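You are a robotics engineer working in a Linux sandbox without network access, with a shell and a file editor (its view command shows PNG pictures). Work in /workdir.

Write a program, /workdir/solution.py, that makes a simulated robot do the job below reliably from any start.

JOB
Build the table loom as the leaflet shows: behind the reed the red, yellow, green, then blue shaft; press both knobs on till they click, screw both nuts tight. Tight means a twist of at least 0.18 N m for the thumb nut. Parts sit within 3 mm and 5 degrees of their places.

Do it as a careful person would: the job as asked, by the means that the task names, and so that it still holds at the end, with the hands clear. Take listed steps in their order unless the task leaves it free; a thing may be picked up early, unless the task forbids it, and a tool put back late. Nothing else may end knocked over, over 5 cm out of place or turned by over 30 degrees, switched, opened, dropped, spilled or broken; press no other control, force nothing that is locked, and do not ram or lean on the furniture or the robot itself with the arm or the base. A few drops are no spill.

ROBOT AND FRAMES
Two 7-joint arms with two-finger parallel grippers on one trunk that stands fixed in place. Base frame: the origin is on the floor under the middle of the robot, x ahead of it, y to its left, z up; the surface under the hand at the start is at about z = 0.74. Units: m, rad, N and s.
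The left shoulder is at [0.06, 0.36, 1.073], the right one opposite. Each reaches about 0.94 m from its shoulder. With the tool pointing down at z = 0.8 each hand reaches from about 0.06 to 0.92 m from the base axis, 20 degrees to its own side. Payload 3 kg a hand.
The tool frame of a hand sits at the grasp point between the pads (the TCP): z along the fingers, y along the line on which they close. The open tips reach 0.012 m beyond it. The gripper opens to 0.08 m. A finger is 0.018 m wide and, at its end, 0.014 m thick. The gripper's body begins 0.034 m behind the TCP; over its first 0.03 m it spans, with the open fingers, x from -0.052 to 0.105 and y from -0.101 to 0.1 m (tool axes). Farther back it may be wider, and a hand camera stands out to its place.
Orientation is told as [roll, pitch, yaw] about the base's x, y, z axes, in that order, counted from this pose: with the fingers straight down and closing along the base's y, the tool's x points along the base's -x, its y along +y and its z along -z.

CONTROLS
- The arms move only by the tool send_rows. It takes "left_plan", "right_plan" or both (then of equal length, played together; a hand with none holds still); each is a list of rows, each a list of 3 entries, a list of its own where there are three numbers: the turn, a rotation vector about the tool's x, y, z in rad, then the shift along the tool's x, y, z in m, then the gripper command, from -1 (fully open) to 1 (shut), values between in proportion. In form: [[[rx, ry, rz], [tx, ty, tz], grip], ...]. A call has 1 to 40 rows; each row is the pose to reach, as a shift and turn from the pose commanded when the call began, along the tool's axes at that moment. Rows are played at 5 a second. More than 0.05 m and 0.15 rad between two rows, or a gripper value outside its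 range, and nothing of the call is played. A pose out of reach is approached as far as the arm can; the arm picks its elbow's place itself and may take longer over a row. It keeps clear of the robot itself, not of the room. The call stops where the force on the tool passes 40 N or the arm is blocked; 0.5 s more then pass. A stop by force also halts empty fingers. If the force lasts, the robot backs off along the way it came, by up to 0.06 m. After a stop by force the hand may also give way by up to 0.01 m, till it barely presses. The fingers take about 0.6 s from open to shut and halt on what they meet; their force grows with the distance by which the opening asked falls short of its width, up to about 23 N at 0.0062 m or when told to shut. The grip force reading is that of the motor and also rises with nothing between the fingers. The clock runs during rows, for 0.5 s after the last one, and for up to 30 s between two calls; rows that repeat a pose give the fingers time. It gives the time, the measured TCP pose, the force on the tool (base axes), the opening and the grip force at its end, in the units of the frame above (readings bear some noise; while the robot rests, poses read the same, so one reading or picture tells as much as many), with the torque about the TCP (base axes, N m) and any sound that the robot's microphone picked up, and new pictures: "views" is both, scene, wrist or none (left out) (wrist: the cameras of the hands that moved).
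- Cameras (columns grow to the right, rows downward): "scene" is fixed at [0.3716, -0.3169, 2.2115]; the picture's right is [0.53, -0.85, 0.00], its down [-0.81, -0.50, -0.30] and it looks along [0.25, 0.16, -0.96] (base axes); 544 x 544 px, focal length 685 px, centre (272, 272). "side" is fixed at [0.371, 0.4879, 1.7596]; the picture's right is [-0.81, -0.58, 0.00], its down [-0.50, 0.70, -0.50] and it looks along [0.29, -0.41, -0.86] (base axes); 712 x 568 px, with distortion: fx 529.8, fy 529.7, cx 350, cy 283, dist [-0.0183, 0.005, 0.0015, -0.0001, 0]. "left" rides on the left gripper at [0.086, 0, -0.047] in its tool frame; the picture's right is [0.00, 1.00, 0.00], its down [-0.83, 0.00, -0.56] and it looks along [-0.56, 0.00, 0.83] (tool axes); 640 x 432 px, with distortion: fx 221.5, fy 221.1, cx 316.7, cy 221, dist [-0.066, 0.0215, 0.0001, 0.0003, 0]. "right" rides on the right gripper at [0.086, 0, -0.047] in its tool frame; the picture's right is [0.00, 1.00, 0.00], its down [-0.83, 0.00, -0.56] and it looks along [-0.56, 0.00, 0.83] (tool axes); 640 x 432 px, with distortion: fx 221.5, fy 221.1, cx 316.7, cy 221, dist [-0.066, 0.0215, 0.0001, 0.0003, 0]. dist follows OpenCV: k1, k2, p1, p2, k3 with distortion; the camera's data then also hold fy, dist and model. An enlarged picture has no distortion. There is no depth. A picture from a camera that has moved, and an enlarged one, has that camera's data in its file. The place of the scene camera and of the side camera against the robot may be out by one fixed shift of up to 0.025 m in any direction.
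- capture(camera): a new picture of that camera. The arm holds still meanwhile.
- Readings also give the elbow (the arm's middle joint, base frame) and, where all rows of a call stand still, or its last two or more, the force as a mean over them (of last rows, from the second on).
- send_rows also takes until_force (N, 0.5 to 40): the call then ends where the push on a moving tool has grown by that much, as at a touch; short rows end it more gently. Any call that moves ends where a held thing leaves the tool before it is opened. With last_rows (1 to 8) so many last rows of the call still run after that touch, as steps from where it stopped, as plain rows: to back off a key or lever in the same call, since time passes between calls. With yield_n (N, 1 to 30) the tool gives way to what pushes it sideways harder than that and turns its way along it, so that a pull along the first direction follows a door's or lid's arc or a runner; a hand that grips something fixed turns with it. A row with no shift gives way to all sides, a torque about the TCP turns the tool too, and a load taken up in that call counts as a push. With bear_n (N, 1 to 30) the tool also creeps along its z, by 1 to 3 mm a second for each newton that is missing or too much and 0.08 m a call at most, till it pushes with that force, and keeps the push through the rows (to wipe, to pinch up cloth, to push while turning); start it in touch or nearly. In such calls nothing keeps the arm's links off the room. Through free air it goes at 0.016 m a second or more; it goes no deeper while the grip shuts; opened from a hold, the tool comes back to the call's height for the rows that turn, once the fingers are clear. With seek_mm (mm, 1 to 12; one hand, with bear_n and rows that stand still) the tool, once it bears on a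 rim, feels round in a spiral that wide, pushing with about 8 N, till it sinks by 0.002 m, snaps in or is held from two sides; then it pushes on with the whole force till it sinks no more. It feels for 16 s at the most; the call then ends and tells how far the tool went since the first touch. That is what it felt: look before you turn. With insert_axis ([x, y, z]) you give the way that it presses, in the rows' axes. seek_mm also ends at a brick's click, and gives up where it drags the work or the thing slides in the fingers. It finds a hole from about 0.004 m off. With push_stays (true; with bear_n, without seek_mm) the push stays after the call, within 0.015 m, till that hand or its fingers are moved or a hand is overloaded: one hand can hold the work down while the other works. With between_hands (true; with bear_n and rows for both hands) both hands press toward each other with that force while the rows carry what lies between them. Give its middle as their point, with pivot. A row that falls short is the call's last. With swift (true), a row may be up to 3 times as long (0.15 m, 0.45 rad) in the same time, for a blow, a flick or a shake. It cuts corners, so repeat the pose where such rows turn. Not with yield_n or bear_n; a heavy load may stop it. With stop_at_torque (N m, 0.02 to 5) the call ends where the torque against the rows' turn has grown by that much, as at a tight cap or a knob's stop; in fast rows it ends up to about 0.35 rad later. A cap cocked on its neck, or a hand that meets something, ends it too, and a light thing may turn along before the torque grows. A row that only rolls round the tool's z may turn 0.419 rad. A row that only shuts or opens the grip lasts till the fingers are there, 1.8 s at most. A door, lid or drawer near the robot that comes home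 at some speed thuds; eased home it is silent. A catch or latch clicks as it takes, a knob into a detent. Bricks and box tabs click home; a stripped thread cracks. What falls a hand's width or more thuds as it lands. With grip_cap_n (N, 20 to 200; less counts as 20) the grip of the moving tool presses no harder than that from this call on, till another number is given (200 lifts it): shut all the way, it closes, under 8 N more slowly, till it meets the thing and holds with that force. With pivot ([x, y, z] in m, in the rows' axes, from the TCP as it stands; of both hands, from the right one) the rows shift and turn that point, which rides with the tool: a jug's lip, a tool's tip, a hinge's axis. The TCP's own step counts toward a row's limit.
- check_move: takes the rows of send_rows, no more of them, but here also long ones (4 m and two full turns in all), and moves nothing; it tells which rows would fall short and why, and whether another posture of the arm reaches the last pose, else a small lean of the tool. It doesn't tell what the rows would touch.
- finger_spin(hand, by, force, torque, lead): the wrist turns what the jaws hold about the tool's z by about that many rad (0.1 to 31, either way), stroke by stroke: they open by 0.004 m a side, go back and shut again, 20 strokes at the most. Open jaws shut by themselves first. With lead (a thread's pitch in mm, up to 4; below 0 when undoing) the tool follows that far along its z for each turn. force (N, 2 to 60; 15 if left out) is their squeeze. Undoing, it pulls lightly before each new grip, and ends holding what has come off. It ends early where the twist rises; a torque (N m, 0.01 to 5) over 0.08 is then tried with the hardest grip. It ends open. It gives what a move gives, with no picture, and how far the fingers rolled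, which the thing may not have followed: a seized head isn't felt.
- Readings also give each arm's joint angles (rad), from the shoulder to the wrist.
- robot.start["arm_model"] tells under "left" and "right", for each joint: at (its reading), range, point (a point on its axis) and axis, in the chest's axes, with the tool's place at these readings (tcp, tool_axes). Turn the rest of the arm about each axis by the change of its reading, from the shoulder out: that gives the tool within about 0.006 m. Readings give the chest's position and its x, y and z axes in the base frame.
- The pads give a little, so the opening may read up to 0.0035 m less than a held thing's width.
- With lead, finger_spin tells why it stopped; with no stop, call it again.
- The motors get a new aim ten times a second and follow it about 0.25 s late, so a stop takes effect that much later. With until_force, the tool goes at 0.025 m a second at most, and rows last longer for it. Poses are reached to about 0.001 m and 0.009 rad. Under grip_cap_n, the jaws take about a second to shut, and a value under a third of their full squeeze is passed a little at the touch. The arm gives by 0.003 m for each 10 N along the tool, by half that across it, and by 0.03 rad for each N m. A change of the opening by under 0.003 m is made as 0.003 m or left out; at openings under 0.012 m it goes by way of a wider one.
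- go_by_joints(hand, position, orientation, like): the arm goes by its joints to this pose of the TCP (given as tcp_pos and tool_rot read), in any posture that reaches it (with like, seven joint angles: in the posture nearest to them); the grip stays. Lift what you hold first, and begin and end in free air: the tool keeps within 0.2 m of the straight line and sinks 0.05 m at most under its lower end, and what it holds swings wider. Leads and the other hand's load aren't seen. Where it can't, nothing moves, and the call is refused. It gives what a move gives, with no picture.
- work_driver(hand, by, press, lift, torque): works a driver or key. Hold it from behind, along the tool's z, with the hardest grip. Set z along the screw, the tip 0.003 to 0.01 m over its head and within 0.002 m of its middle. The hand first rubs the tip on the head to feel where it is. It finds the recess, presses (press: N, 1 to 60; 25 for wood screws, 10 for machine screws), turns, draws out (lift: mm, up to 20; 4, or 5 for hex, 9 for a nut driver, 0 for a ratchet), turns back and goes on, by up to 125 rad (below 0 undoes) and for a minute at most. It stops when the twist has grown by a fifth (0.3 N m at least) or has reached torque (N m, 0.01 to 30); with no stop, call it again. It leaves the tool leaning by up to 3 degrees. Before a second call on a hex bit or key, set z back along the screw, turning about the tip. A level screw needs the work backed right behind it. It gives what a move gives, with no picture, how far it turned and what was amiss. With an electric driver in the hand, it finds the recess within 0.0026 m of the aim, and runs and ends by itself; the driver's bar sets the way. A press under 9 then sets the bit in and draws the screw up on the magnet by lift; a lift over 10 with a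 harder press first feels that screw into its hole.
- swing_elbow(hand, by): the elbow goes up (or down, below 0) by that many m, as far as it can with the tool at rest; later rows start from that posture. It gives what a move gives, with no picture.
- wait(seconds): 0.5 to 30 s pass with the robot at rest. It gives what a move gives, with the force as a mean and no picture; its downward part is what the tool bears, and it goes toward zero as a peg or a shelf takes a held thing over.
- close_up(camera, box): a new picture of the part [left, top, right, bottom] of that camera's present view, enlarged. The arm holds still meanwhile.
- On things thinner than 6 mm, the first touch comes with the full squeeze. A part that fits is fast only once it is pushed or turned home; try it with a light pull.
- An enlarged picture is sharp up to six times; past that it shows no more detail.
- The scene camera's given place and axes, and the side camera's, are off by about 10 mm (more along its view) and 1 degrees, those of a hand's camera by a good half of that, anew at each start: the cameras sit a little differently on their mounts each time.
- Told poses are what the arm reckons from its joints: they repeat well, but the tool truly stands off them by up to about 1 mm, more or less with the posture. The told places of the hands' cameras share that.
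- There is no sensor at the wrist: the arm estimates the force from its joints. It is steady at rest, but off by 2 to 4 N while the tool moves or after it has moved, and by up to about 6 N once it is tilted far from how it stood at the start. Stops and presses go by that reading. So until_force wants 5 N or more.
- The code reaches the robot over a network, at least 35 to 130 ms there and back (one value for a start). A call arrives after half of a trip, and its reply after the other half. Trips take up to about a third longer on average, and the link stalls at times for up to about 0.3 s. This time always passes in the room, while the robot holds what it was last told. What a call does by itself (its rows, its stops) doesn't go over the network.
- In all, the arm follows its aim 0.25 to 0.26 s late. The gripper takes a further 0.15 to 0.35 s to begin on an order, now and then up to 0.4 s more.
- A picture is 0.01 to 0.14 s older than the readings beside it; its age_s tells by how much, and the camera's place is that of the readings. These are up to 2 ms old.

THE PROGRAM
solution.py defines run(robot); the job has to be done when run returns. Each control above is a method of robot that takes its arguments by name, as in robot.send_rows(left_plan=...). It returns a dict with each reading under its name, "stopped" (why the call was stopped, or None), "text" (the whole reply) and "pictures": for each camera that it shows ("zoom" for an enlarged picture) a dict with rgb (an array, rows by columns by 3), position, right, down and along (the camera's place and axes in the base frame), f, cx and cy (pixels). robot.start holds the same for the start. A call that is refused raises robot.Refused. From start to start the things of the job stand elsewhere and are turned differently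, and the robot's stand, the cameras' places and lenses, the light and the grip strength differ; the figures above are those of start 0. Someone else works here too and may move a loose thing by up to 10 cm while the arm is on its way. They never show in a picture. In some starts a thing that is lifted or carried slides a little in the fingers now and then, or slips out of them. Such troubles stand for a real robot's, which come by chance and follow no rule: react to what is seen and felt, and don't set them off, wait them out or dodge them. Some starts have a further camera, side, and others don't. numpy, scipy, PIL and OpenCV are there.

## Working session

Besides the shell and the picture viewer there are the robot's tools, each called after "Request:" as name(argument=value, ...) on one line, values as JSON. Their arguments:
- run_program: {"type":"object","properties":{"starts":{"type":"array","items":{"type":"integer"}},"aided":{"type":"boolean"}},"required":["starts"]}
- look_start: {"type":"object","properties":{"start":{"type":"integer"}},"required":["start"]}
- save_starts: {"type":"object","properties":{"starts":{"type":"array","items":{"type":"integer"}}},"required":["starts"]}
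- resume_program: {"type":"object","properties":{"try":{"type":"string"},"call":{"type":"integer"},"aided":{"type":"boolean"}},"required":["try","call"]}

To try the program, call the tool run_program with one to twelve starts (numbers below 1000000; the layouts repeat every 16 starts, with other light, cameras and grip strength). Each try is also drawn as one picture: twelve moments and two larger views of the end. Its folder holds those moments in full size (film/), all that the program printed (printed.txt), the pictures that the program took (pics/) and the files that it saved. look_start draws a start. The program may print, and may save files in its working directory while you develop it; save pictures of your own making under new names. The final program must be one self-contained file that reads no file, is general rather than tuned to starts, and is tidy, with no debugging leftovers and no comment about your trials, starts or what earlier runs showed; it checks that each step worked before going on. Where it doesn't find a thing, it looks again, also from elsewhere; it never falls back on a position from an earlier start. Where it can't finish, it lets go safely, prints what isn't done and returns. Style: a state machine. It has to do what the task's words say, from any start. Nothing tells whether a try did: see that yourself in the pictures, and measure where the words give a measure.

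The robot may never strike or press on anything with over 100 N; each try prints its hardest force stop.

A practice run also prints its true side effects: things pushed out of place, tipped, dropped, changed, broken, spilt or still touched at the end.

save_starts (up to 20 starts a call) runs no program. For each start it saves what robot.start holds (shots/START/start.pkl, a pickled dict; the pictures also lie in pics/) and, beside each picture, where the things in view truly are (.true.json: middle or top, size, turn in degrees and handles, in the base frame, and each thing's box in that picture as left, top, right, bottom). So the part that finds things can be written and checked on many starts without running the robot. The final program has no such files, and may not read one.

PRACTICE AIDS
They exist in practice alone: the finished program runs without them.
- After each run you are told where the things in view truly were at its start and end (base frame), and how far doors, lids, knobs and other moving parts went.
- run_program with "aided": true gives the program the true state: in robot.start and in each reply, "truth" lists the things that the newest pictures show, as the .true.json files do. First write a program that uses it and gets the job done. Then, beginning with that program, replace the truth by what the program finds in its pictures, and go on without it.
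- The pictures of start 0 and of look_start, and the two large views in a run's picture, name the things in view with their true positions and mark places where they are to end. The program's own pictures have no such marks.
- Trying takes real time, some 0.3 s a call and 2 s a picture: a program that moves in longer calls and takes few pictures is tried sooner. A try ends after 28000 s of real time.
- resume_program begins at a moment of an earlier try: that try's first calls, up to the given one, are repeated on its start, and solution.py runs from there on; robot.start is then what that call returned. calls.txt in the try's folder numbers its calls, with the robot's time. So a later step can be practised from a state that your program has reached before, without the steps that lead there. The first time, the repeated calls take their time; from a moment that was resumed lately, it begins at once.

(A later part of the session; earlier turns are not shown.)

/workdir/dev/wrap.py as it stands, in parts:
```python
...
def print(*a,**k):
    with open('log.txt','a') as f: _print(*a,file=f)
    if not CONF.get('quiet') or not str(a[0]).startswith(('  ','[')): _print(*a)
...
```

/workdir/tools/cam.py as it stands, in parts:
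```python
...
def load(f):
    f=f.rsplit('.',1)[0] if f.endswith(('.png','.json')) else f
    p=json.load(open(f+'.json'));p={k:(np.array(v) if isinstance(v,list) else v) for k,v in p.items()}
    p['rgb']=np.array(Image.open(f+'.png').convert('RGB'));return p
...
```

```bash
cd /workdir; python3 - <<'E'
import json,glob
for f in sorted(glob.glob('/workdir/runs/035_start1002/pics/*_zoom.json')):
    j=json.load(open(f));p=j['position']
    if p[1]<-0.2 and p[2]<1.0 and p[0]<0.7 and int(f[-13:-10])<330: print(f[-13:],[round(a,3) for a in p],[round(a,2) for a in j['along']],round(j['f']))
E
ls runs/035_start1002/ov_2*; sed -n 725,800p runs/035_start1002/calls.txt | grep -c close; ls runs/035_start1002/pics | sed -n '/^8[0-9][0-9]_.*png/p' | tr '\n' ' '
```

```text
127_zoom.json [0.492, -0.225, 0.934] [0.57, 0.01, -0.82] 213
128_zoom.json [0.492, -0.225, 0.934] [0.57, 0.01, -0.82] 630
129_zoom.json [0.492, -0.225, 0.933] [0.57, 0.01, -0.82] 962
145_zoom.json [0.492, -0.222, 0.938] [0.53, 0.01, -0.85] 213
146_zoom.json [0.492, -0.222, 0.938] [0.53, 0.01, -0.85] 660
147_zoom.json [0.492, -0.222, 0.938] [0.53, 0.01, -0.85] 941
239_zoom.json [0.636, -0.28, 0.881] [0.17, -0.56, -0.81] 241
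240_zoom.json [0.637, -0.28, 0.882] [0.17, -0.56, -0.81] 655
241_zoom.json [0.637, -0.28, 0.882] [0.17, -0.56, -0.81] 1070
273_zoom.json [0.588, -0.278, 0.882] [-0.0, -0.56, -0.83] 242
274_zoom.json [0.588, -0.279, 0.882] [-0.0, -0.56, -0.83] 649
275_zoom.json [0.588, -0.279, 0.882] [-0.0, -0.56, -0.83] 1068
runs/035_start1002/ov_206_examine.jpg
runs/035_start1002/ov_211_sight.jpg
runs/035_start1002/ov_226_aim.jpg
runs/035_start1002/ov_238_examine.jpg
runs/035_start1002/ov_243_sight.jpg
runs/035_start1002/ov_258_aim.jpg
runs/035_start1002/ov_270_examine.jpg
runs/035_start1002/ov_274_sight.jpg
runs/035_start1002/ov_283_brace.jpg
runs/035_start1002/ov_288_stub.jpg
21
800_zoom.png 804_zoom.png 808_zoom.png 812_zoom.png 816_zoom.png 817_zoom.png 821_zoom.png 825_zoom.png 830_zoom.png 834_zoom.png 838_zoom.png 839_zoom.png 844_zoom.png 852_zoom.png 875_zoom.png 878_zoom.png 883_zoom.png 885_zoom.png 887_zoom.png 891_zoom.png 893_zoom.png 897_zoom.png 899_zoom.png 
```

View /workdir/runs/035_start1002/ov_243_sight.jpg

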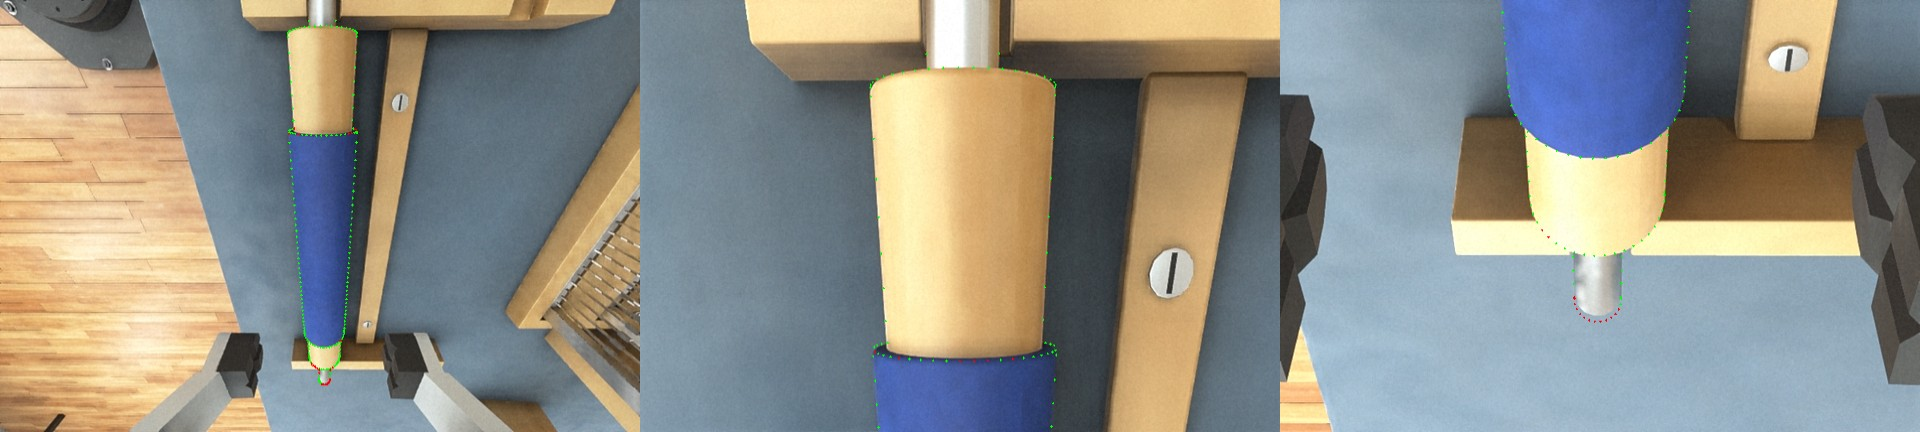

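```bash
cd /workdir && wc -l src/* && cat src/10_geom.py src/20_shape.py src/25_parts.py
```

```text
   82 src/10_geom.py
  169 src/20_shape.py
   46 src/25_parts.py
  216 src/30_view.py
  239 src/35_find.py
  195 src/40_arm.py
  128 src/50_bench.py
  245 src/60_plan.py
  221 src/70_hands.py
  368 src/90_machine.py
 1909 total
import copy
import itertools

import cv2
import numpy as np
from scipy.spatial.transform import Rotation

MM = 0.001
DEG = np.pi / 180
UP = np.array([0.0, 0.0, 1.0])
HANDS = ("left", "right")


# ---------------------------------------------------------------- rigid motions

def shift(x=0.0, y=0.0, z=0.0):
    pose = np.eye(4)
    pose[:3, 3] = x, y, z
    return pose


def turn(x=0.0, y=0.0, z=0.0):
    pose = np.eye(4)
    pose[:3, :3] = cv2.Rodrigues(np.array([x, y, z], float))[0]
    return pose


def twist(six):
    """The pose that shifts by the first three numbers and turns by the last three."""
    pose = turn(*six[3:])
    pose[:3, 3] = six[:3]
    return pose


def untwist(pose):
    return np.r_[pose[:3, 3], Rotation.from_matrix(pose[:3, :3]).as_rotvec()]


def inverse(pose):
    back = np.eye(4)
    back[:3, :3] = pose[:3, :3].T
    back[:3, 3] = -pose[:3, :3].T @ pose[:3, 3]
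    return back


def apply(pose, points):
    return points @ pose[:3, :3].T + pose[:3, 3]


def upright(x, y, z, yaw):
    return shift(x, y, z) @ turn(z=yaw)


def yaw_of(pose):
    return np.arctan2(pose[1, 0], pose[0, 0])


def wrap(angle, period=2 * np.pi):
    return (angle + period / 2) % period - period / 2


def unit(vectors):
    return vectors / (np.linalg.norm(vectors, axis=-1, keepdims=True) + 1e-12)


def apart(a, b):
    """Distance and angle between two poses."""
    six = untwist(inverse(a) @ b)
    return np.linalg.norm(six[:3]), np.linalg.norm(six[3:])


def around(point, half):
    """The corners of a cube about a point."""
    return np.array(list(itertools.product((-half, half), repeat=3))) + point


def blend(a, b, share):
    pose = a @ turn(*untwist(inverse(a) @ b)[3:] * share)
    pose[:3, 3] = a[:3, 3] + (b[:3, 3] - a[:3, 3]) * share
    return pose


# ---------------------------------------------------------------- solids

def block(x, y, z):
    """A box from three spans in mm; a single number is a width about zero."""
    spans = [(-s / 2, s / 2) if np.isscalar(s) else sorted(s) for s in (x, y, z)]
    return np.array(spans, float).T * MM


def rod(axis, span, diameter, at=(0, 0, 0)):
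    """A cylinder along a local axis, in mm."""
    return axis, np.array(sorted(span)) * MM, diameter / 2 * MM, np.array(at, float) * MM


def along_edge(a, b):
    length = np.linalg.norm(b - a) / MM
    count = max(3, int(3.2 * np.sqrt(length)))
    inset = min(0.25, 1.0 / length)
    share = np.linspace(inset, 1 - inset, count)[:, None]
    return a + share * (b - a), np.tile(unit(b - a), (count, 1))


def round_rim(axis, level, radius, at):
    angle = np.linspace(0, 2 * np.pi, int(12 * np.sqrt(radius / MM)), endpoint=False)[:, None]
    u, v, w = np.roll(np.eye(3), -axis - 1, axis=0)
    out = np.cos(angle) * u + np.sin(angle) * v
    return at + level * w + radius * out, np.cross(w, out)


class Shape:
    """Blocks less cuts, plus rods. Holes and printed patches add only edges; a plain solid shows only its contour."""

    def __init__(self, blocks=(), cuts=(), rods=(), holes=(), patches=(), plain=False):
        self.rods, self.plain = list(rods), plain
        edges = []
        self.boxes = np.zeros((0, 2, 3))
        if len(blocks):
            self._carve(blocks, cuts, edges)
        for axis, span, radius, at in list(rods) + list(holes):
            edges += [round_rim(axis, level, radius, at) for level in span]
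        for low, high in patches:
            corners = [np.where(pick, high, low) for pick in ((0, 0, 0), (1, 0, 0), (1, 1, 0), (0, 1, 0))]
            edges += [along_edge(corners[k - 1], corners[k]) for k in range(4)]
        self.points = np.vstack([e[0] for e in edges])
        self.tangents = np.vstack([e[1] for e in edges])
        filled = list(self.boxes)
        for axis, span, radius, at in self.rods:
            filled.append(np.array([at - radius, at + radius]))
            filled[-1][:, axis] = span
        self.filled = np.array(filled)
        self.bounds = np.array([self.filled[:, 0].min(0), self.filled[:, 1].max(0)])
        self.corners = np.array(list(itertools.product(*self.bounds.T)))

    def _carve(self, blocks, cuts, edges):
        ticks = [np.unique(np.round([b[:, k] for b in list(blocks) + list(cuts)], 7)) for k in range(3)]
        middles = np.stack(np.meshgrid(*[(t[1:] + t[:-1]) / 2 for t in ticks], indexing="ij"), -1)

        def inside(boxes):
            found = np.zeros(middles.shape[:3], bool)
            for low, high in boxes:
                found |= np.all((middles > low) & (middles < high), -1)
            return found

        solid = inside(blocks) & ~inside(cuts)
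        padded = np.pad(solid, 1).astype(int)
        for axis in range(3):
            order = np.roll([0, 1, 2], -axis)
            cells = padded.transpose(order)
            crease = (cells[:, 1:, 1:] + cells[:, :-1, 1:] + cells[:, 1:, :-1] + cells[:, :-1, :-1]) % 2
            for j, k in np.argwhere(crease.any(0)):
                for run in np.flatnonzero(np.diff(crease[:, j, k])).reshape(-1, 2):
                    ends = np.zeros((2, 3))
                    ends[:, order] = [[ticks[order[0]][i], ticks[order[1]][j], ticks[order[2]][k]] for i in run]
                    edges.append(along_edge(*ends))
        boxes, rest = [], solid.copy()
        while rest.any():
            low = np.argwhere(rest)[0]
            high = low + 1
            for axis in range(3):
                while high[axis] < solid.shape[axis]:
                    wider = high + np.eye(3, dtype=int)[axis]
                    if not solid[tuple(map(slice, low, wider))].all():
                        break
                    high = wider
            rest[tuple(map(slice, low, high))] = False
            boxes.append([[ticks[k][end[k]] for k in range(3)] for end in (low, high)])
        self.boxes = np.array(boxes)

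    def outline(self, eye):
        """Points and tangents of all edges, with the flanks of the rods as seen from eye."""
        points, tangents = [self.points], [self.tangents]
        for axis, span, radius, at in self.rods:
            w = np.eye(3)[axis]
            to_eye = (eye - at) * (1 - w)
            near = min(radius / (np.linalg.norm(to_eye) + 1e-9), 1.0)
            for side in (-1, 1):
                out = near * unit(to_eye) + side * np.sqrt(1 - near ** 2) * np.cross(w, unit(to_eye))
                flank = along_edge(*(at + radius * out + level * w for level in span))
                points.append(flank[0])
                tangents.append(flank[1])
        points, tangents = np.vstack(points), np.vstack(tangents)
        if self.plain:
            aside = 0.0004 * unit(np.cross(tangents, points - eye))
            inner = np.all([self.hides(eye, 3 * (points + side * aside) - 2 * eye) for side in (-1, 1)], 0)
            return points[~inner], tangents[~inner]
        return points, tangents

    def hides(self, eye, points, swell=-0.00015):
        """Which points lie behind or in this solid, seen from eye; all in its own frame."""
        ray = points - eye
        ray = np.where(np.abs(ray) < 1e-9, 1e-9, ray)
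        low = (self.boxes[:, None, 0] - swell - eye) / ray
        high = (self.boxes[:, None, 1] + swell - eye) / ray
        enter, leave = np.minimum(low, high).max(-1), np.maximum(low, high).min(-1)
        hidden = ((enter < leave) & (enter < 1) & (leave > 0)).any(0)
        for axis, span, radius, at in self.rods:
            across = 1 - np.eye(3)[axis]
            a, b = (ray ** 2) @ across, ray @ ((eye - at) * across)
            square = b ** 2 - a * ((eye - at) ** 2 @ across - (radius + swell) ** 2)
            root = np.sqrt(np.maximum(square, 0))
            ends = (span[:, None] + [[-swell], [swell]] - eye[axis]) / ray[:, axis]
            enter = np.maximum((-b - root) / a, ends.min(0))
            leave = np.minimum((-b + root) / a, ends.max(0))
            hidden |= (square > 0) & (enter < leave) & (enter < 1) & (leave > 0)
        return hidden


class Group:
    """Several shapes, each at a place in a common frame, that are fitted to a picture as one."""

    def __init__(self, members):
        self.members = members
        self.corners = np.vstack([apply(place, shape.corners) for shape, place in members])

    def outline(self, eye):
        edges = [(place, *shape.outline(apply(inverse(place), eye))) for shape, place in self.members]
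        return (np.vstack([apply(place, points) for place, points, _ in edges]),
                np.vstack([tangents @ place[:3, :3].T for place, _, tangents in edges]))

    def hides(self, eye, points):
        backs = [(shape, inverse(place)) for shape, place in self.members]
        return np.any([shape.hides(apply(back, eye), apply(back, points)) for shape, back in backs], 0)


class Room:
    """The boxes of a number of placed solids, for asking how near something comes to them."""

    def __init__(self, solids):
        self.middles = np.vstack([apply(pose, shape.filled.mean(1)) for shape, pose in solids])
        self.axes = np.vstack([np.tile(pose[:3, :3].T, (len(shape.filled), 1, 1)) for shape, pose in solids])
        self.halves = np.vstack([(shape.filled[:, 1] - shape.filled[:, 0]) / 2 for shape, _ in solids])

    def gap(self, boxes, pose, most=0.04):
        """The least distance of boxes at pose from the solids, as far as a parting plane shows it."""
        middles, halves, own = apply(pose, boxes.mean(1)), (boxes[:, 1] - boxes[:, 0]) / 2, pose[:3, :3].T
        between = self.middles[:, None] - middles
        rough = np.abs(between @ own.T) - halves - np.einsum("mj,mjk->mk", self.halves, np.abs(self.axes @ own.T))[:, None]
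        solid, box = np.nonzero(rough.max(2) < most)
        if not len(solid):
            return most
        axes = self.axes[solid]
        crossed = unit(np.cross(axes[:, :, None], own).reshape(-1, 9, 3))
        normals = np.concatenate([axes, crossed], 1)
        gaps = (np.abs(np.einsum("nad,nd->na", normals, between[solid, box]))
                - np.einsum("naj,nj->na", np.abs(normals @ axes.transpose(0, 2, 1)), self.halves[solid])
                - np.einsum("naj,nj->na", np.abs(normals @ own.T), halves[box]))
        gaps[np.abs(normals).sum(2) < 0.5] = -1
        return min(most, np.maximum(gaps.max(1), rough[solid, box].max(1)).min())


# ---------------------------------------------------------------- the parts of the loom
# Each part has its origin under its middle, its length along x and its thickness along y.
# The base has x to the weaver's right and y to the back.

def pair(make):
    return [make(-1), make(1)]


def about(middle, width):
    return middle - width / 2, middle + width / 2


SHAPES = {
    "base": Shape(
        [block(270, 324, (0, 26))],
        pair(lambda s: block(about(113 * s, 16.8), 300.8, (10, 26)))
        + pair(lambda s: block(about(87 * s, 22.8), about(14, 106.8), (10, 26)))
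        + [block(170.8, about(-58, 8.8), (10, 26))],
        patches=[block(90.4, about(-143, 26.4), (26, 26))]),
    "side": Shape(
        [block(300, 16, (0, 100))],
        pair(lambda s: block(about(92 * s, 11.2), 16, (64, 100)))
        + pair(lambda s: block(about(132 * s, 17), 16, (90, 100)))),
    "beam": Shape([block(268, 16, (0, 26))], pair(lambda s: block(about(113 * s, 17), 16, (0, 6)))),
    "post": Shape(
        [block(106, 22, (0, 166))],
        [block(about(x, 7), (3.5, 11), (52, 166)) for x in (-36, -12, 12, 36)],
        [rod(2, (166, 194), 6, (0, -4, 0))]),
    "top": Shape([block(212, 44, (0, 16))], holes=pair(lambda s: rod(2, (0, 16), 7, (91 * s, 0, 0)))),
    "cap": Shape([block(190, 22, (0, 24))], [block(170.8, 8.8, (0, 10))]),
    "shaft": Shape([block(166, 6, (0, 105))], [block(141, 6, (11, 90))]),
    "reed": Shape([block(170, 8, (0, 135))], [block(146, 8, (62, 121))]),
    "roller": Shape(rods=[rod(0, (-123, 141.5), 10), rod(0, (-103, 103), 26), rod(0, (-70, 70), 31)]),
    "knob": Shape(rods=[rod(2, (0, 8), 21.5), rod(2, (8.3, 20.9), 33), rod(2, (20, 22.8), 28.6)], plain=True),
    "nut": Shape(rods=[rod(2, (0, 6), 14.2), rod(2, (5.8, 15.2), 25.2)], holes=[rod(2, (0, 15.8), 6.8)]),
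}
# The fixed stand under a part as it is delivered, and the coloured piece of a part.
RACK = Shape([block(186, 50, (-5, 15))], [block(171, 9, (0, 15))])
CRADLE = Shape(pair(lambda s: block(about(112.5 * s, 12), 74, (-21, 7)))
               + pair(lambda s: block(213, about(37 * s, 16), (-21, -15))))
STANDS = {"shaft": RACK, "reed": RACK, "roller": CRADLE}
STUB = Shape(rods=[rod(2, (-2, 18.5), 10)])
MARKS = {"shaft": Shape([block(166, 6, (90, 105))], plain=True),
         "roller": Shape(rods=[rod(0, (-70, 70), 31)], plain=True)}
```

```bash
cd /workdir && cat src/30_view.py src/35_find.py
```

```text
# ---------------------------------------------------------------- fitting solids to pictures

NARROWING = (0.0015, 0.0008, 0.0004, 0.0003)


class View:
    """An enlarged, undistorted picture with the pose of its camera."""

    def __init__(self, picture, mount=None):
        self.rgb = np.asarray(picture["rgb"], np.float32)
        self.tone = cv2.GaussianBlur(np.sqrt(self.rgb + 8), (0, 0), 0.7)
        self.focal = float(picture["f"])
        self.centre = np.array([picture["cx"], picture["cy"]], float) - 0.5
        self.size = np.array(self.rgb.shape[1::-1])
        axes = np.array([picture["right"], picture["down"], picture["along"]], float).T
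        self.told = shift(*picture["position"])
        self.told[:3, :3] = Rotation.from_matrix(axes).as_matrix()
        self.pose = self.told if mount is None else self.told @ mount
        self.own, self.load = [], []
        self.white = np.zeros(3)

    def pixel(self, seen):
        """Where points, given in the camera's frame, fall in the picture."""
        return seen[..., :2] / np.maximum(seen[..., 2:], 1e-3) * self.focal + self.centre

    def project(self, points):
        return self.pixel(apply(inverse(self.pose), points))

    def shows(self, pixels, margin=2):
        return np.all((pixels > margin) & (pixels < self.size - 1 - margin), -1)

    def sample(self, image, pixels):
        return cv2.remap(image, pixels.astype(np.float32), None, cv2.INTER_LINEAR, borderMode=cv2.BORDER_REPLICATE)

    def hidden(self, points, others):
        """Which points are covered by the camera's own fingers, by what they hold or by other solids."""
        covered = np.zeros(len(points), bool)
        for shape, pose in list(others) + self.own + self.load:
            back = inverse(pose)
            covered |= shape.hides(apply(back, self.pose[:3, 3]), apply(back, points), 0.0007)
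        return covered


class Sight:
    """The visible edges of one solid in one view, and the contrast across each of them."""

    def __init__(self, view, shape, pose, reach, others=()):
        self.view = view
        local = inverse(view.pose) @ pose
        eye = inverse(local)[:3, 3]
        points, tangents = shape.outline(eye)
        seen = apply(local, points)
        pixels = view.pixel(seen)
        run = view.pixel(apply(local, points + 0.001 * tangents)) - pixels
        scale = view.focal / np.maximum(seen[:, 2], 1e-3)
        good = (seen[:, 2] > 0.02) & view.shows(pixels, 4) & (np.linalg.norm(run, axis=1) > 0.0002 * scale)
        good[good] = ~shape.hides(eye, points[good])
        good[good] = ~view.hidden(apply(pose, points[good]), others)
        self.points, self.tangents, self.scale = points[good], tangents[good], scale[good]
        run = unit(run[good])
        self.normals = run[:, ::-1] * [1, -1]
        self.start = np.sum(pixels[good] * self.normals, 1)
        self.count = int(good.sum())
        self.target, self.weight = self.start.copy(), np.zeros(self.count)
        if self.count:
            self.half = int(np.clip(reach * np.percentile(self.scale, 90), 3, 90)) + 2
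            steps = np.arange(-self.half - 1, self.half + 2)
            line = pixels[good][:, None] + steps[:, None] * self.normals[:, None]
            tone = sum(view.sample(view.tone, line + k * run[:, None]) for k in (-1.5, 0, 1.5)) / 3
            self.slope = np.linalg.norm(tone[:, 2:] - tone[:, :-2], axis=2) * view.shows(line[:, 1:-1])
            rim = np.pad(self.slope, ((0, 0), (1, 1)), constant_values=np.inf)
            self.peaks = (self.slope >= rim[:, 2:]) & (self.slope > rim[:, :-2])
            self.strength = np.clip((self.slope - 0.15) / (self.slope + 0.5), 0, 1)

    def across(self, local):
        return np.sum(self.view.pixel(apply(local, self.points)) * self.normals, 1)

    def choose(self, local, width):
        """Takes for each edge point the clearest step in tone within about width of where it is expected."""
        if not self.count:
            return
        expected = self.across(local) - self.start + self.half
        spread = np.maximum(width * self.scale, 1.0)[:, None]
        near = np.exp(-0.5 * ((np.arange(2 * self.half + 1) - expected[:, None]) / spread) ** 2)
        merit = self.strength * self.peaks * near
        rows, best = np.arange(self.count), np.clip(merit.argmax(1), 1, 2 * self.half - 1)
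        before, top, after = (self.slope[rows, best + k] for k in (-1, 0, 1))
        fine = np.clip(0.5 * (before - after) / np.minimum(before - 2 * top + after, -1e-6), -0.5, 0.5)
        self.target = self.start + best + fine - self.half
        self.weight = self.strength[rows, best] * (merit[rows, best] > 0.02)

    def misses(self, local):
        """How far each edge point lies from its step, in units of the expected scatter."""
        return (self.across(local) - self.target) / np.hypot(0.4, 0.00015 * self.scale)

    def agreement(self, local):
        return (self.weight > 0.1) & (np.abs(self.misses(local)) < 2.5)


def agreed_share(sights, place, numbers):
    """The share of edge points that lie on a step in tone; the long edges and those at either end count alike."""
    agreed, counts = np.zeros((2, 3))
    for k, sight in enumerate(sights):
        if sight.count:
            group = np.where(np.abs(sight.tangents[:, 0]) > 0.7, 0, np.where(sight.points[:, 0] > 0, 1, 2))
            agreed += np.bincount(group, sight.agreement(place(numbers, k)), 3)
            counts += np.bincount(group, minlength=3)
    return float(np.sum(agreed / (counts + 4)) / max(np.sum(counts / (counts + 4)), 1.5))


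def solve(sights, place, spread, start=None, widths=NARROWING):
    """Robust least squares. place(numbers, k) is the solid's pose in the camera of sight k.

    spread tells how far each number is expected from zero. A width of None keeps the chosen steps.
    Returns the numbers and their standard errors.
    """
    spread = np.asarray(spread, float)
    free = np.flatnonzero(spread)
    numbers = np.zeros(len(spread)) if start is None else np.array(start, float)
    errors = spread.copy()
    used = [k for k, sight in enumerate(sights) if sight.count]
    if not used:
        return numbers, errors

    def misses(trial):
        return np.concatenate([sights[k].misses(place(trial, k)) for k in used])

    for width in widths:
        if width:
            for k in used:
                sights[k].choose(place(numbers, k), width)
        weight = np.concatenate([sights[k].weight for k in used])
        limit = max(1.5, (width or 0.003) / 0.0004)
        now = misses(numbers)
        slopes = np.stack([(misses(numbers + 1e-6 * np.eye(len(spread))[j]) - now) / 1e-6 for j in free], 1)
        step = np.zeros(len(free))
        for _ in range(5):
            trust = 0.1 * weight / (1 + ((now + slopes @ step) / limit) ** 2) ** 2
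            normal = (slopes.T * trust) @ slopes + np.diag(spread[free] ** -2.0)
            step = -np.linalg.solve(normal, (slopes.T * trust) @ now + numbers[free] / spread[free] ** 2)
        numbers[free] += step
        errors[free] = np.sqrt(np.diag(np.linalg.inv(normal)))
    return numbers, errors


def scan(sights, place, ranges):
    """Tries a grid of numbers (ranges: the values of each) and returns those under which the edges fit best."""
    grid = np.array(list(itertools.product(*ranges)), float)
    score = np.zeros(len(grid))
    for k, sight in enumerate(sights):
        if not sight.count:
            continue
        some = slice(None, None, 1 + sight.count // 350)
        zero = sight.across(place(np.zeros(len(ranges)), k))
        slopes = np.stack([(sight.across(place(1e-5 * e, k)) - zero) / 1e-5 for e in np.eye(len(ranges))])
        blur = max(0.8, 0.0005 * np.median(sight.scale))
        merit = (sight.strength * sight.peaks)[some].astype(np.float32)
        merit = np.minimum(cv2.GaussianBlur(merit, (0, 1), blur) * blur * 2.5, 0.8)
        merit[:, [0, -1]] = 0
        index = (grid @ slopes[:, some] + (zero - sight.start)[some] + sight.half + 0.5).astype(np.int32)
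        score += merit[np.arange(len(merit)), np.clip(index, 0, 2 * sight.half)].sum(1) * some.step
    return grid[score.argmax()]


def settle(views, shape, pose, spread, others=(), pivot=(0, 0, 0)):
    """Fits a solid that may have shifted and turned about pivot by as much as spread tells, axis by axis.

    Returns its pose and how well its edges agree.
    """
    there, back = pose @ shift(*pivot), inverse(shift(*pivot))
    seen_from = [inverse(view.pose) @ there for view in views]

    def place(numbers, k):
        return seen_from[k] @ twist(numbers) @ back

    extent = np.abs(shape.corners - pivot).max(0)
    spans = spread * np.r_[1, 1, 1, np.maximum(np.roll(extent, 1), np.roll(extent, 2))]
    steps = np.where((spans >= np.sort(spans)[-3]) & (spans > 0.0012), np.minimum(np.ceil(spans / 0.0007), 8), 0)
    ranges = [np.arange(-count, count + 1) * most / max(count, 1) for count, most in zip(steps, spread)]
    numbers = scan([Sight(view, shape, pose, 1.8 * spans.max(), others) for view in views], place, ranges)
    sights = [Sight(view, shape, there @ twist(numbers) @ back, 0.004, others) for view in views]
    numbers, _ = solve(sights, place, spread, numbers, np.minimum(NARROWING, max(spread[:3])))
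    return there @ twist(numbers) @ back, agreed_share(sights, place, numbers)


def standing(shape, play):
    """The spread of a solid that stands on the table within play of where it is expected."""
    lever = np.abs(shape.bounds[:, :2]).max()
    return np.array([play, play, 0.001, 0.002, 0.002, min(0.05, 0.7 * play / lever) * (lever > 0.02)])


def calibrate(views, shape, pose):
    """Finds how a hand's camera sits on its mount, from several views of one solid. Returns mount, pose, merit."""
    sights = []
    for view in views:
        local = inverse(view.told) @ pose

        def alone(numbers, _):
            return local @ twist(numbers)

        across, rise, yaws = np.arange(-18, 18.1, 1.2) * MM, np.arange(-12, 13, 3) * MM, np.arange(-3, 4) * 0.5 * DEG
        numbers = scan([Sight(view, shape, pose, 0.03)], alone, [across, across, rise, [0], [0], yaws])
        for _ in range(2):
            sight = Sight(view, shape, pose @ twist(numbers), 0.005)
            numbers, _ = solve([sight], alone, [0.01] * 3 + [0.02] * 3, numbers, (0.003, 0.002, 0.001, 0.0005))
        sights.append(sight)

    def place(numbers, k):
        return inverse(views[k].told @ twist(numbers[:6])) @ pose @ twist(numbers[6:])

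    spread = [0.006] * 3 + [0.01] * 3 + [0.01, 0.01, 0.0005, 0.0005, 0.0005, 0.02]
    numbers, _ = solve(sights, place, spread, widths=(None, None, None, 0.001, 0.0005, 0.0003))
    worst = min(sight.agreement(place(numbers, k)).mean() if sight.count else 0 for k, sight in enumerate(sights))
    return twist(numbers[:6]), pose @ twist(numbers[6:]), worst


# ---------------------------------------------------------------- finding the parts

TABLE_Z = 0.74
FARTHEST = 1.0
GRAIN = 0.002
# Colours as warmth, greenness and lightness against the table top, with their scatter.
PAINTS = {
    "table": ((0.0, 0.0, -0.05), (0.10, 0.05, 0.30)),
    "pine": ((0.68, 0.07, 0.43), (0.30, 0.10, 0.27)),
    "cherry": ((1.08, -0.01, 0.10), (0.25, 0.10, 0.27)),
    "walnut": ((0.88, -0.03, -0.16), (0.25, 0.10, 0.27)),
    "cream": ((0.37, 0.02, 0.60), (0.15, 0.08, 0.22)),
    "black": ((0.26, -0.02, -0.30), (0.07, 0.05, 0.40)),
    "brass": ((1.05, 0.20, 0.15), (0.40, 0.11, 0.50)),
    "red": ((1.20, -0.40, -0.15), (0.35, 0.15, 0.35)),
    "yellow": ((1.25, 0.36, 0.30), (0.35, 0.12, 0.35)),
    "green": ((0.30, 0.40, -0.13), (0.25, 0.15, 0.35)),
    "blue": ((-0.55, -0.16, -0.10), (0.20, 0.10, 0.35)),
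}


class Kind:
    """A sort of part: its solid, its colour, and the face (in mm) that it shows from above."""

    def __init__(self, shape, paint, face, rest=0, count=1, flips=False):
        self.shape, self.paint, self.count, self.flips = SHAPES[shape], paint, count, flips
        self.form = shape
        self.rest = TABLE_Z + rest * MM
        length, width, self.height = np.array(face) * MM
        self.round = length == width
        if self.round:
            angle = np.linspace(0, 2 * np.pi, 20, endpoint=False)
            self.normals = np.c_[np.cos(angle), np.sin(angle)]
            self.rim, self.weights = self.normals * length / 2, np.full(20, 1.5 / 20)
            self.inside, self.beyond = self.rim * 0.68, self.rim + self.normals * 0.009
        else:
            sides = [(x * length, s * width / 2) for s in (-1, 1) for x in np.linspace(-0.47, 0.47, 14)]
            ends = [(s * length / 2, y * width) for s in (-1, 1) for y in (-0.25, 0, 0.25)]
            self.rim, self.normals = np.array(sides + ends), np.array([(0, 1)] * 28 + [(1, 0)] * 6)
            self.weights = np.array([1 / 28] * 28 + [0.5 / 6] * 6)
            aside = max(0.2 * width, width / 2 - 0.045)
            self.inside = np.array([(x * length, s * aside) for x in np.linspace(-0.46, 0.46, 12) for s in (-1, 1)])
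            self.beyond = np.array([(s * (length / 2 + 0.008), 0) for s in (-1, 1)])
        self.margin = np.abs(self.rim).max() * 1.5 + 0.012


SHAFT_ORDER = ("red", "yellow", "green", "blue")
KINDS = {
    "base": Kind("base", "walnut", (270, 324, 26), flips=True),
    "side": Kind("side", "pine", (300, 16, 100), count=2),
    "post": Kind("post", "pine", (106, 22, 166), count=2, flips=True),
    "reed": Kind("reed", "pine", (170, 8, 135), rest=5),
    **{paint + " shaft": Kind("shaft", paint, (166, 6, 105), rest=5) for paint in SHAFT_ORDER},
    "cloth roller": Kind("roller", "blue", (140, 31, 0), rest=21, flips=True),
    "warp roller": Kind("roller", "cream", (140, 31, 0), rest=21, flips=True),
    "beam": Kind("beam", "cherry", (268, 16, 26), count=2),
    "castle top": Kind("top", "cherry", (212, 44, 16)),
    "reed cap": Kind("cap", "cherry", (190, 22, 24)),
    "knob": Kind("knob", "black", (33, 33, 23), count=2),
    "nut": Kind("nut", "brass", (25.4, 25.4, 16), count=2),
}


def colours(rgb):
    log = np.log(rgb + 6)
    return np.stack([log[..., 0] - log[..., 2], log[..., 1] - (log[..., 0] + log[..., 2]) / 2, log.mean(-1)], -1)


def likeness(view, paint, rgb):
    middle, scatter = np.array(PAINTS[paint])
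    return np.exp(-0.5 * np.sum(((colours(rgb) - view.white - middle) / scatter) ** 2, -1))


def plan_view(view, image, bounds, z, grain=GRAIN):
    """The picture laid on a level plane; rows run along x and columns along y. Also tells what is covered."""
    xs, ys = (np.arange(low, high, grain) for low, high in np.transpose(bounds))
    pixels = view.project(np.stack(np.meshgrid(xs, ys, [z], indexing="ij"), -1)[:, :, 0])
    return view.sample(image, np.clip(pixels, -9, 9999)), view.shows(pixels)


def bare(views, bounds, z, grain=GRAIN):
    """Where some picture looks through the level z onto the bare table."""
    maps = []
    for view in views:
        table = cv2.erode((likeness(view, "table", view.tone ** 2 - 8) > 0.3).astype(np.uint8), np.ones((5, 5)))
        table, covered = plan_view(view, table, bounds, z, grain)
        maps.append((table > 0) & covered)
    return np.any(maps, 0)


def propose(view, kind, wide, room, most=4):
    """Upright poses at which the picture shows something like the kind's top face, within the room of a map."""
    tone, covered = plan_view(view, view.tone, wide, kind.rest + kind.height)
    paint = np.minimum(1.6 * likeness(view, kind.paint, tone ** 2 - 8), 1) * covered * room - 0.5 * ~room
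    tone = cv2.GaussianBlur(tone, (0, 0), 0.6)
    slopes = np.stack(np.gradient(tone, axis=(0, 1)), -1) * covered[..., None, None]
    seeds = cv2.dilate((paint > 0.3).astype(np.uint8), np.ones((7, 7) if kind.round else (1, 1)))
    rim = int(kind.margin / GRAIN)
    seeds = np.argwhere(seeds[rim:-rim, rim:-rim]) + rim
    if not len(seeds):
        return []
    yaws = np.zeros(1) if kind.round else np.arange(0, np.pi, min(0.06, 0.003 / np.abs(kind.rim).max()))
    turns = np.array([[np.cos(yaws), np.sin(yaws)], [-np.sin(yaws), np.cos(yaws)]]).transpose(2, 0, 1)
    columns = paint.shape[1]

    def offsets(points):
        return np.rint(points @ turns / GRAIN).astype(int) @ [columns, 1]

    spots, paint = seeds @ [columns, 1], paint.ravel().astype(np.float32)
    rough = sum(paint[spots[:, None] + column] for column in offsets(kind.inside[::3]).T).ravel()
    keep = np.argpartition(-rough, min(len(rough) - 1, 30000))[:30000]
    spot, yaw = spots[keep // len(yaws), None], keep % len(yaws)
    step = slopes.reshape(-1, 3, 2)[spot + offsets(kind.rim)[yaw]]
    step = np.linalg.norm(np.einsum("npcd,npd->npc", step, (kind.normals @ turns)[yaw]), axis=2)
    score = paint[spot + offsets(kind.inside)[yaw]].mean(1) - 0.5 * paint[spot + offsets(kind.beyond)[yaw]].clip(0).mean(1)
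    score = score + step / (step + 0.5) @ kind.weights
    places = wide[0] + seeds[keep // len(yaws)] * GRAIN
    found = []
    while len(found) < most and score.max() > 0.6:
        best = score.argmax()
        found.append((score[best], upright(*places[best], kind.rest, yaws[yaw[best]])))
        score[np.linalg.norm(places - places[best], axis=1) < 0.012] = 0
    return found


def tinted(view, paint):
    """The view with no other steps in tone than those at the border of a paint."""
    mask = copy.copy(view)
    mask.tone = np.dstack([2 * np.minimum(5 * likeness(view, paint, view.tone ** 2 - 8), 1)] * 3).astype(np.float32)
    return mask


def spots(view, kind, pose, flat, others):
    """The colours that a view shows at points on the level of a part's top face; covered ones are left out."""
    points = apply(pose, np.c_[flat, np.full(len(flat), kind.height)])
    pixels = view.project(points)
    seen = view.shows(pixels) & ~view.hidden(points, others)
    return view.sample(view.rgb, pixels[None])[0, seen]


def painted(view, kind, pose, others=()):
    """How much of a part's top face is in view at pose, and how well that has its colour and ends where it should."""
    inside = spots(view, kind, pose, kind.inside, others)
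    if not len(inside):
        return 0.0, 0.0
    match = np.minimum(5 * likeness(view, kind.paint, inside), 1).mean()
    if kind.round:
        beyond = spots(view, kind, pose, kind.beyond, list(others) + [(kind.shape, pose)])
        contrast = np.linalg.norm(colours(beyond) - np.median(colours(inside), 0), axis=1)
        match *= (np.minimum(contrast / 0.25, 1) ** 2).mean() if len(beyond) else 0.5
    if kind.form == "roller":
        long_end = spots(view, kind, pose, [(0.132, y) for y in np.linspace(-0.008, 0.008, 17)], others)
        match *= np.clip(np.ptp(colours(long_end)[:, 2]) / 0.5, 0.6, 1) if len(long_end) else 0.8
    return len(inside) / len(kind.inside), match


def locate(views, kind, pose, others=(), play=0.005):
    """Fits a part, by its coloured piece first if it has one. Returns its pose and a merit from 0 to 1."""
    shares = []
    if kind.form in MARKS:
        mark = MARKS[kind.form]
        pose, agreed = settle([tinted(view, kind.paint) for view in views], mark, pose, standing(mark, play), others)
        play, shares = min(play, 0.002), [agreed]
    pose, agreed = settle(views, kind.shape, pose, standing(kind.shape, play), others)
    return pose, np.mean(shares + [agreed]) * max(painted(view, kind, pose, others) for view in views)[1]


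def weigh(views, kind, pose, others):
    """Fits a proposal in the two views that show it best. Returns its merit, from 0 to 1, and its pose."""
    def worth(view):
        sight_line = pose[:3, 3] - view.pose[:3, 3]
        return painted(view, kind, pose, others)[0] ** 2 * view.focal * -sight_line[2] / (sight_line @ sight_line)

    worths = np.array([worth(view) for view in views])
    chosen = [views[k] for k in np.argsort(-worths)[:2] if worths[k] > 0.4 * worths.max()]
    best = 0.0, pose
    for flip in (0, np.pi)[:1 + kind.flips]:
        fits = [locate([view], kind, pose @ turn(z=flip), others, 0.008) for view in chosen]
        merits = [merit * min(1, 0.4 + painted(view, kind, at, others)[0]) for view, (at, merit) in zip(chosen, fits)]
        if merits and np.mean(merits) > best[0]:
            best = np.mean(merits), fits[int(np.argmax(merits))][0]
    return best


def footprint(shape, pose, origin, grain=GRAIN):
    """The outline of a solid from above, in the cells of a plan view."""
    return cv2.convexHull(np.rint((apply(pose, shape.corners)[:, 1::-1] - origin[::-1]) / grain).astype(np.int32))


def candidates(views, kind, bounds, others=()):
    """All likely poses of a kind with their merits, best first."""
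    wide = np.array(bounds) + [[-kind.margin], [kind.margin]]
    levels = {"post": (0.05, 0.5, 0.95), "side": (0.1, 0.6)}.get(kind.form, (0.95,))
    room = np.ones(plan_view(views[0], views[0].tone, wide, 0)[1].shape, np.uint8)
    for level in levels:
        room[bare(views, wide, kind.rest + level * kind.height)] = 0
    for shape, pose in others:
        if shape is not STANDS.get(kind.form):
            cv2.fillConvexPoly(room, footprint(shape, pose, wide[0]), 0)
    proposals = sorted((p for view in views for p in propose(view, kind, wide, room > 0)), key=lambda p: -p[0])
    tried = []
    for score, pose in proposals:
        if len(tried) < 3 + 2 * kind.count and all(apart(pose, known)[0] > 0.008 for known in tried):
            tried.append(pose)
    return sorted((weigh(views, kind, pose, others) for pose in tried), key=lambda c: -c[0])


def rough_place(views, kind, bounds):
    """Where the views on the whole put a large part, however their cameras sit; None if they show none."""
    wide = np.array(bounds) + [[-kind.margin], [kind.margin]]
    room = np.ones(plan_view(views[0], views[0].tone, wide, 0)[1].shape, bool)
    found = sorted((p for view in views for p in propose(view, kind, wide, room, 1)), key=lambda p: -p[0])
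    if not found:
        return None
    best = found[0][1]
    alike = np.array([(*pose[:2, 3], wrap(yaw_of(pose) - yaw_of(best), np.pi)) for _, pose in found])
    x, y, yaw = alike[np.all(np.abs(alike - alike[0]) < (0.03, 0.03, 0.06), 1)].mean(0)
    return upright(x, y, kind.rest, yaw_of(best) + yaw)


def table_white(view):
    """The colour of the table top, which is the bluest large thing under the camera."""
    below = view.pose[:2, 3]
    rgb, covered = plan_view(view, view.rgb, [below + (0.03, -0.45), below + (0.45, 0.45)], TABLE_Z, 0.01)
    found = colours(rgb[covered])
    return np.median(found[found[:, 0] < np.percentile(found[:, 0], 40)], 0)


def table_bounds(views):
    """The near and far corner of the table top, as far as the hands can work on it."""
    area, grain = np.array([(0.2, -1.3), (FARTHEST, 1.3)]), 0.004
    top = cv2.morphologyEx(bare(views, area, TABLE_Z, grain).astype(np.uint8), cv2.MORPH_OPEN, np.ones((3, 3)))
    _, labels, sizes, _ = cv2.connectedComponentsWithStats(cv2.dilate(top, np.ones((9, 9))))
    top = (top > 0) & (labels == 1 + sizes[1:, cv2.CC_STAT_AREA].argmax())
    front = int(np.median(top.argmax(0)[top.any(0)]))
    strip = np.flatnonzero(top[front:front + 25].mean(0) > 0.4)
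    return area[0] + grain * np.array([(front, strip[0]), (np.flatnonzero(top.any(1))[-1], strip[-1])])
```

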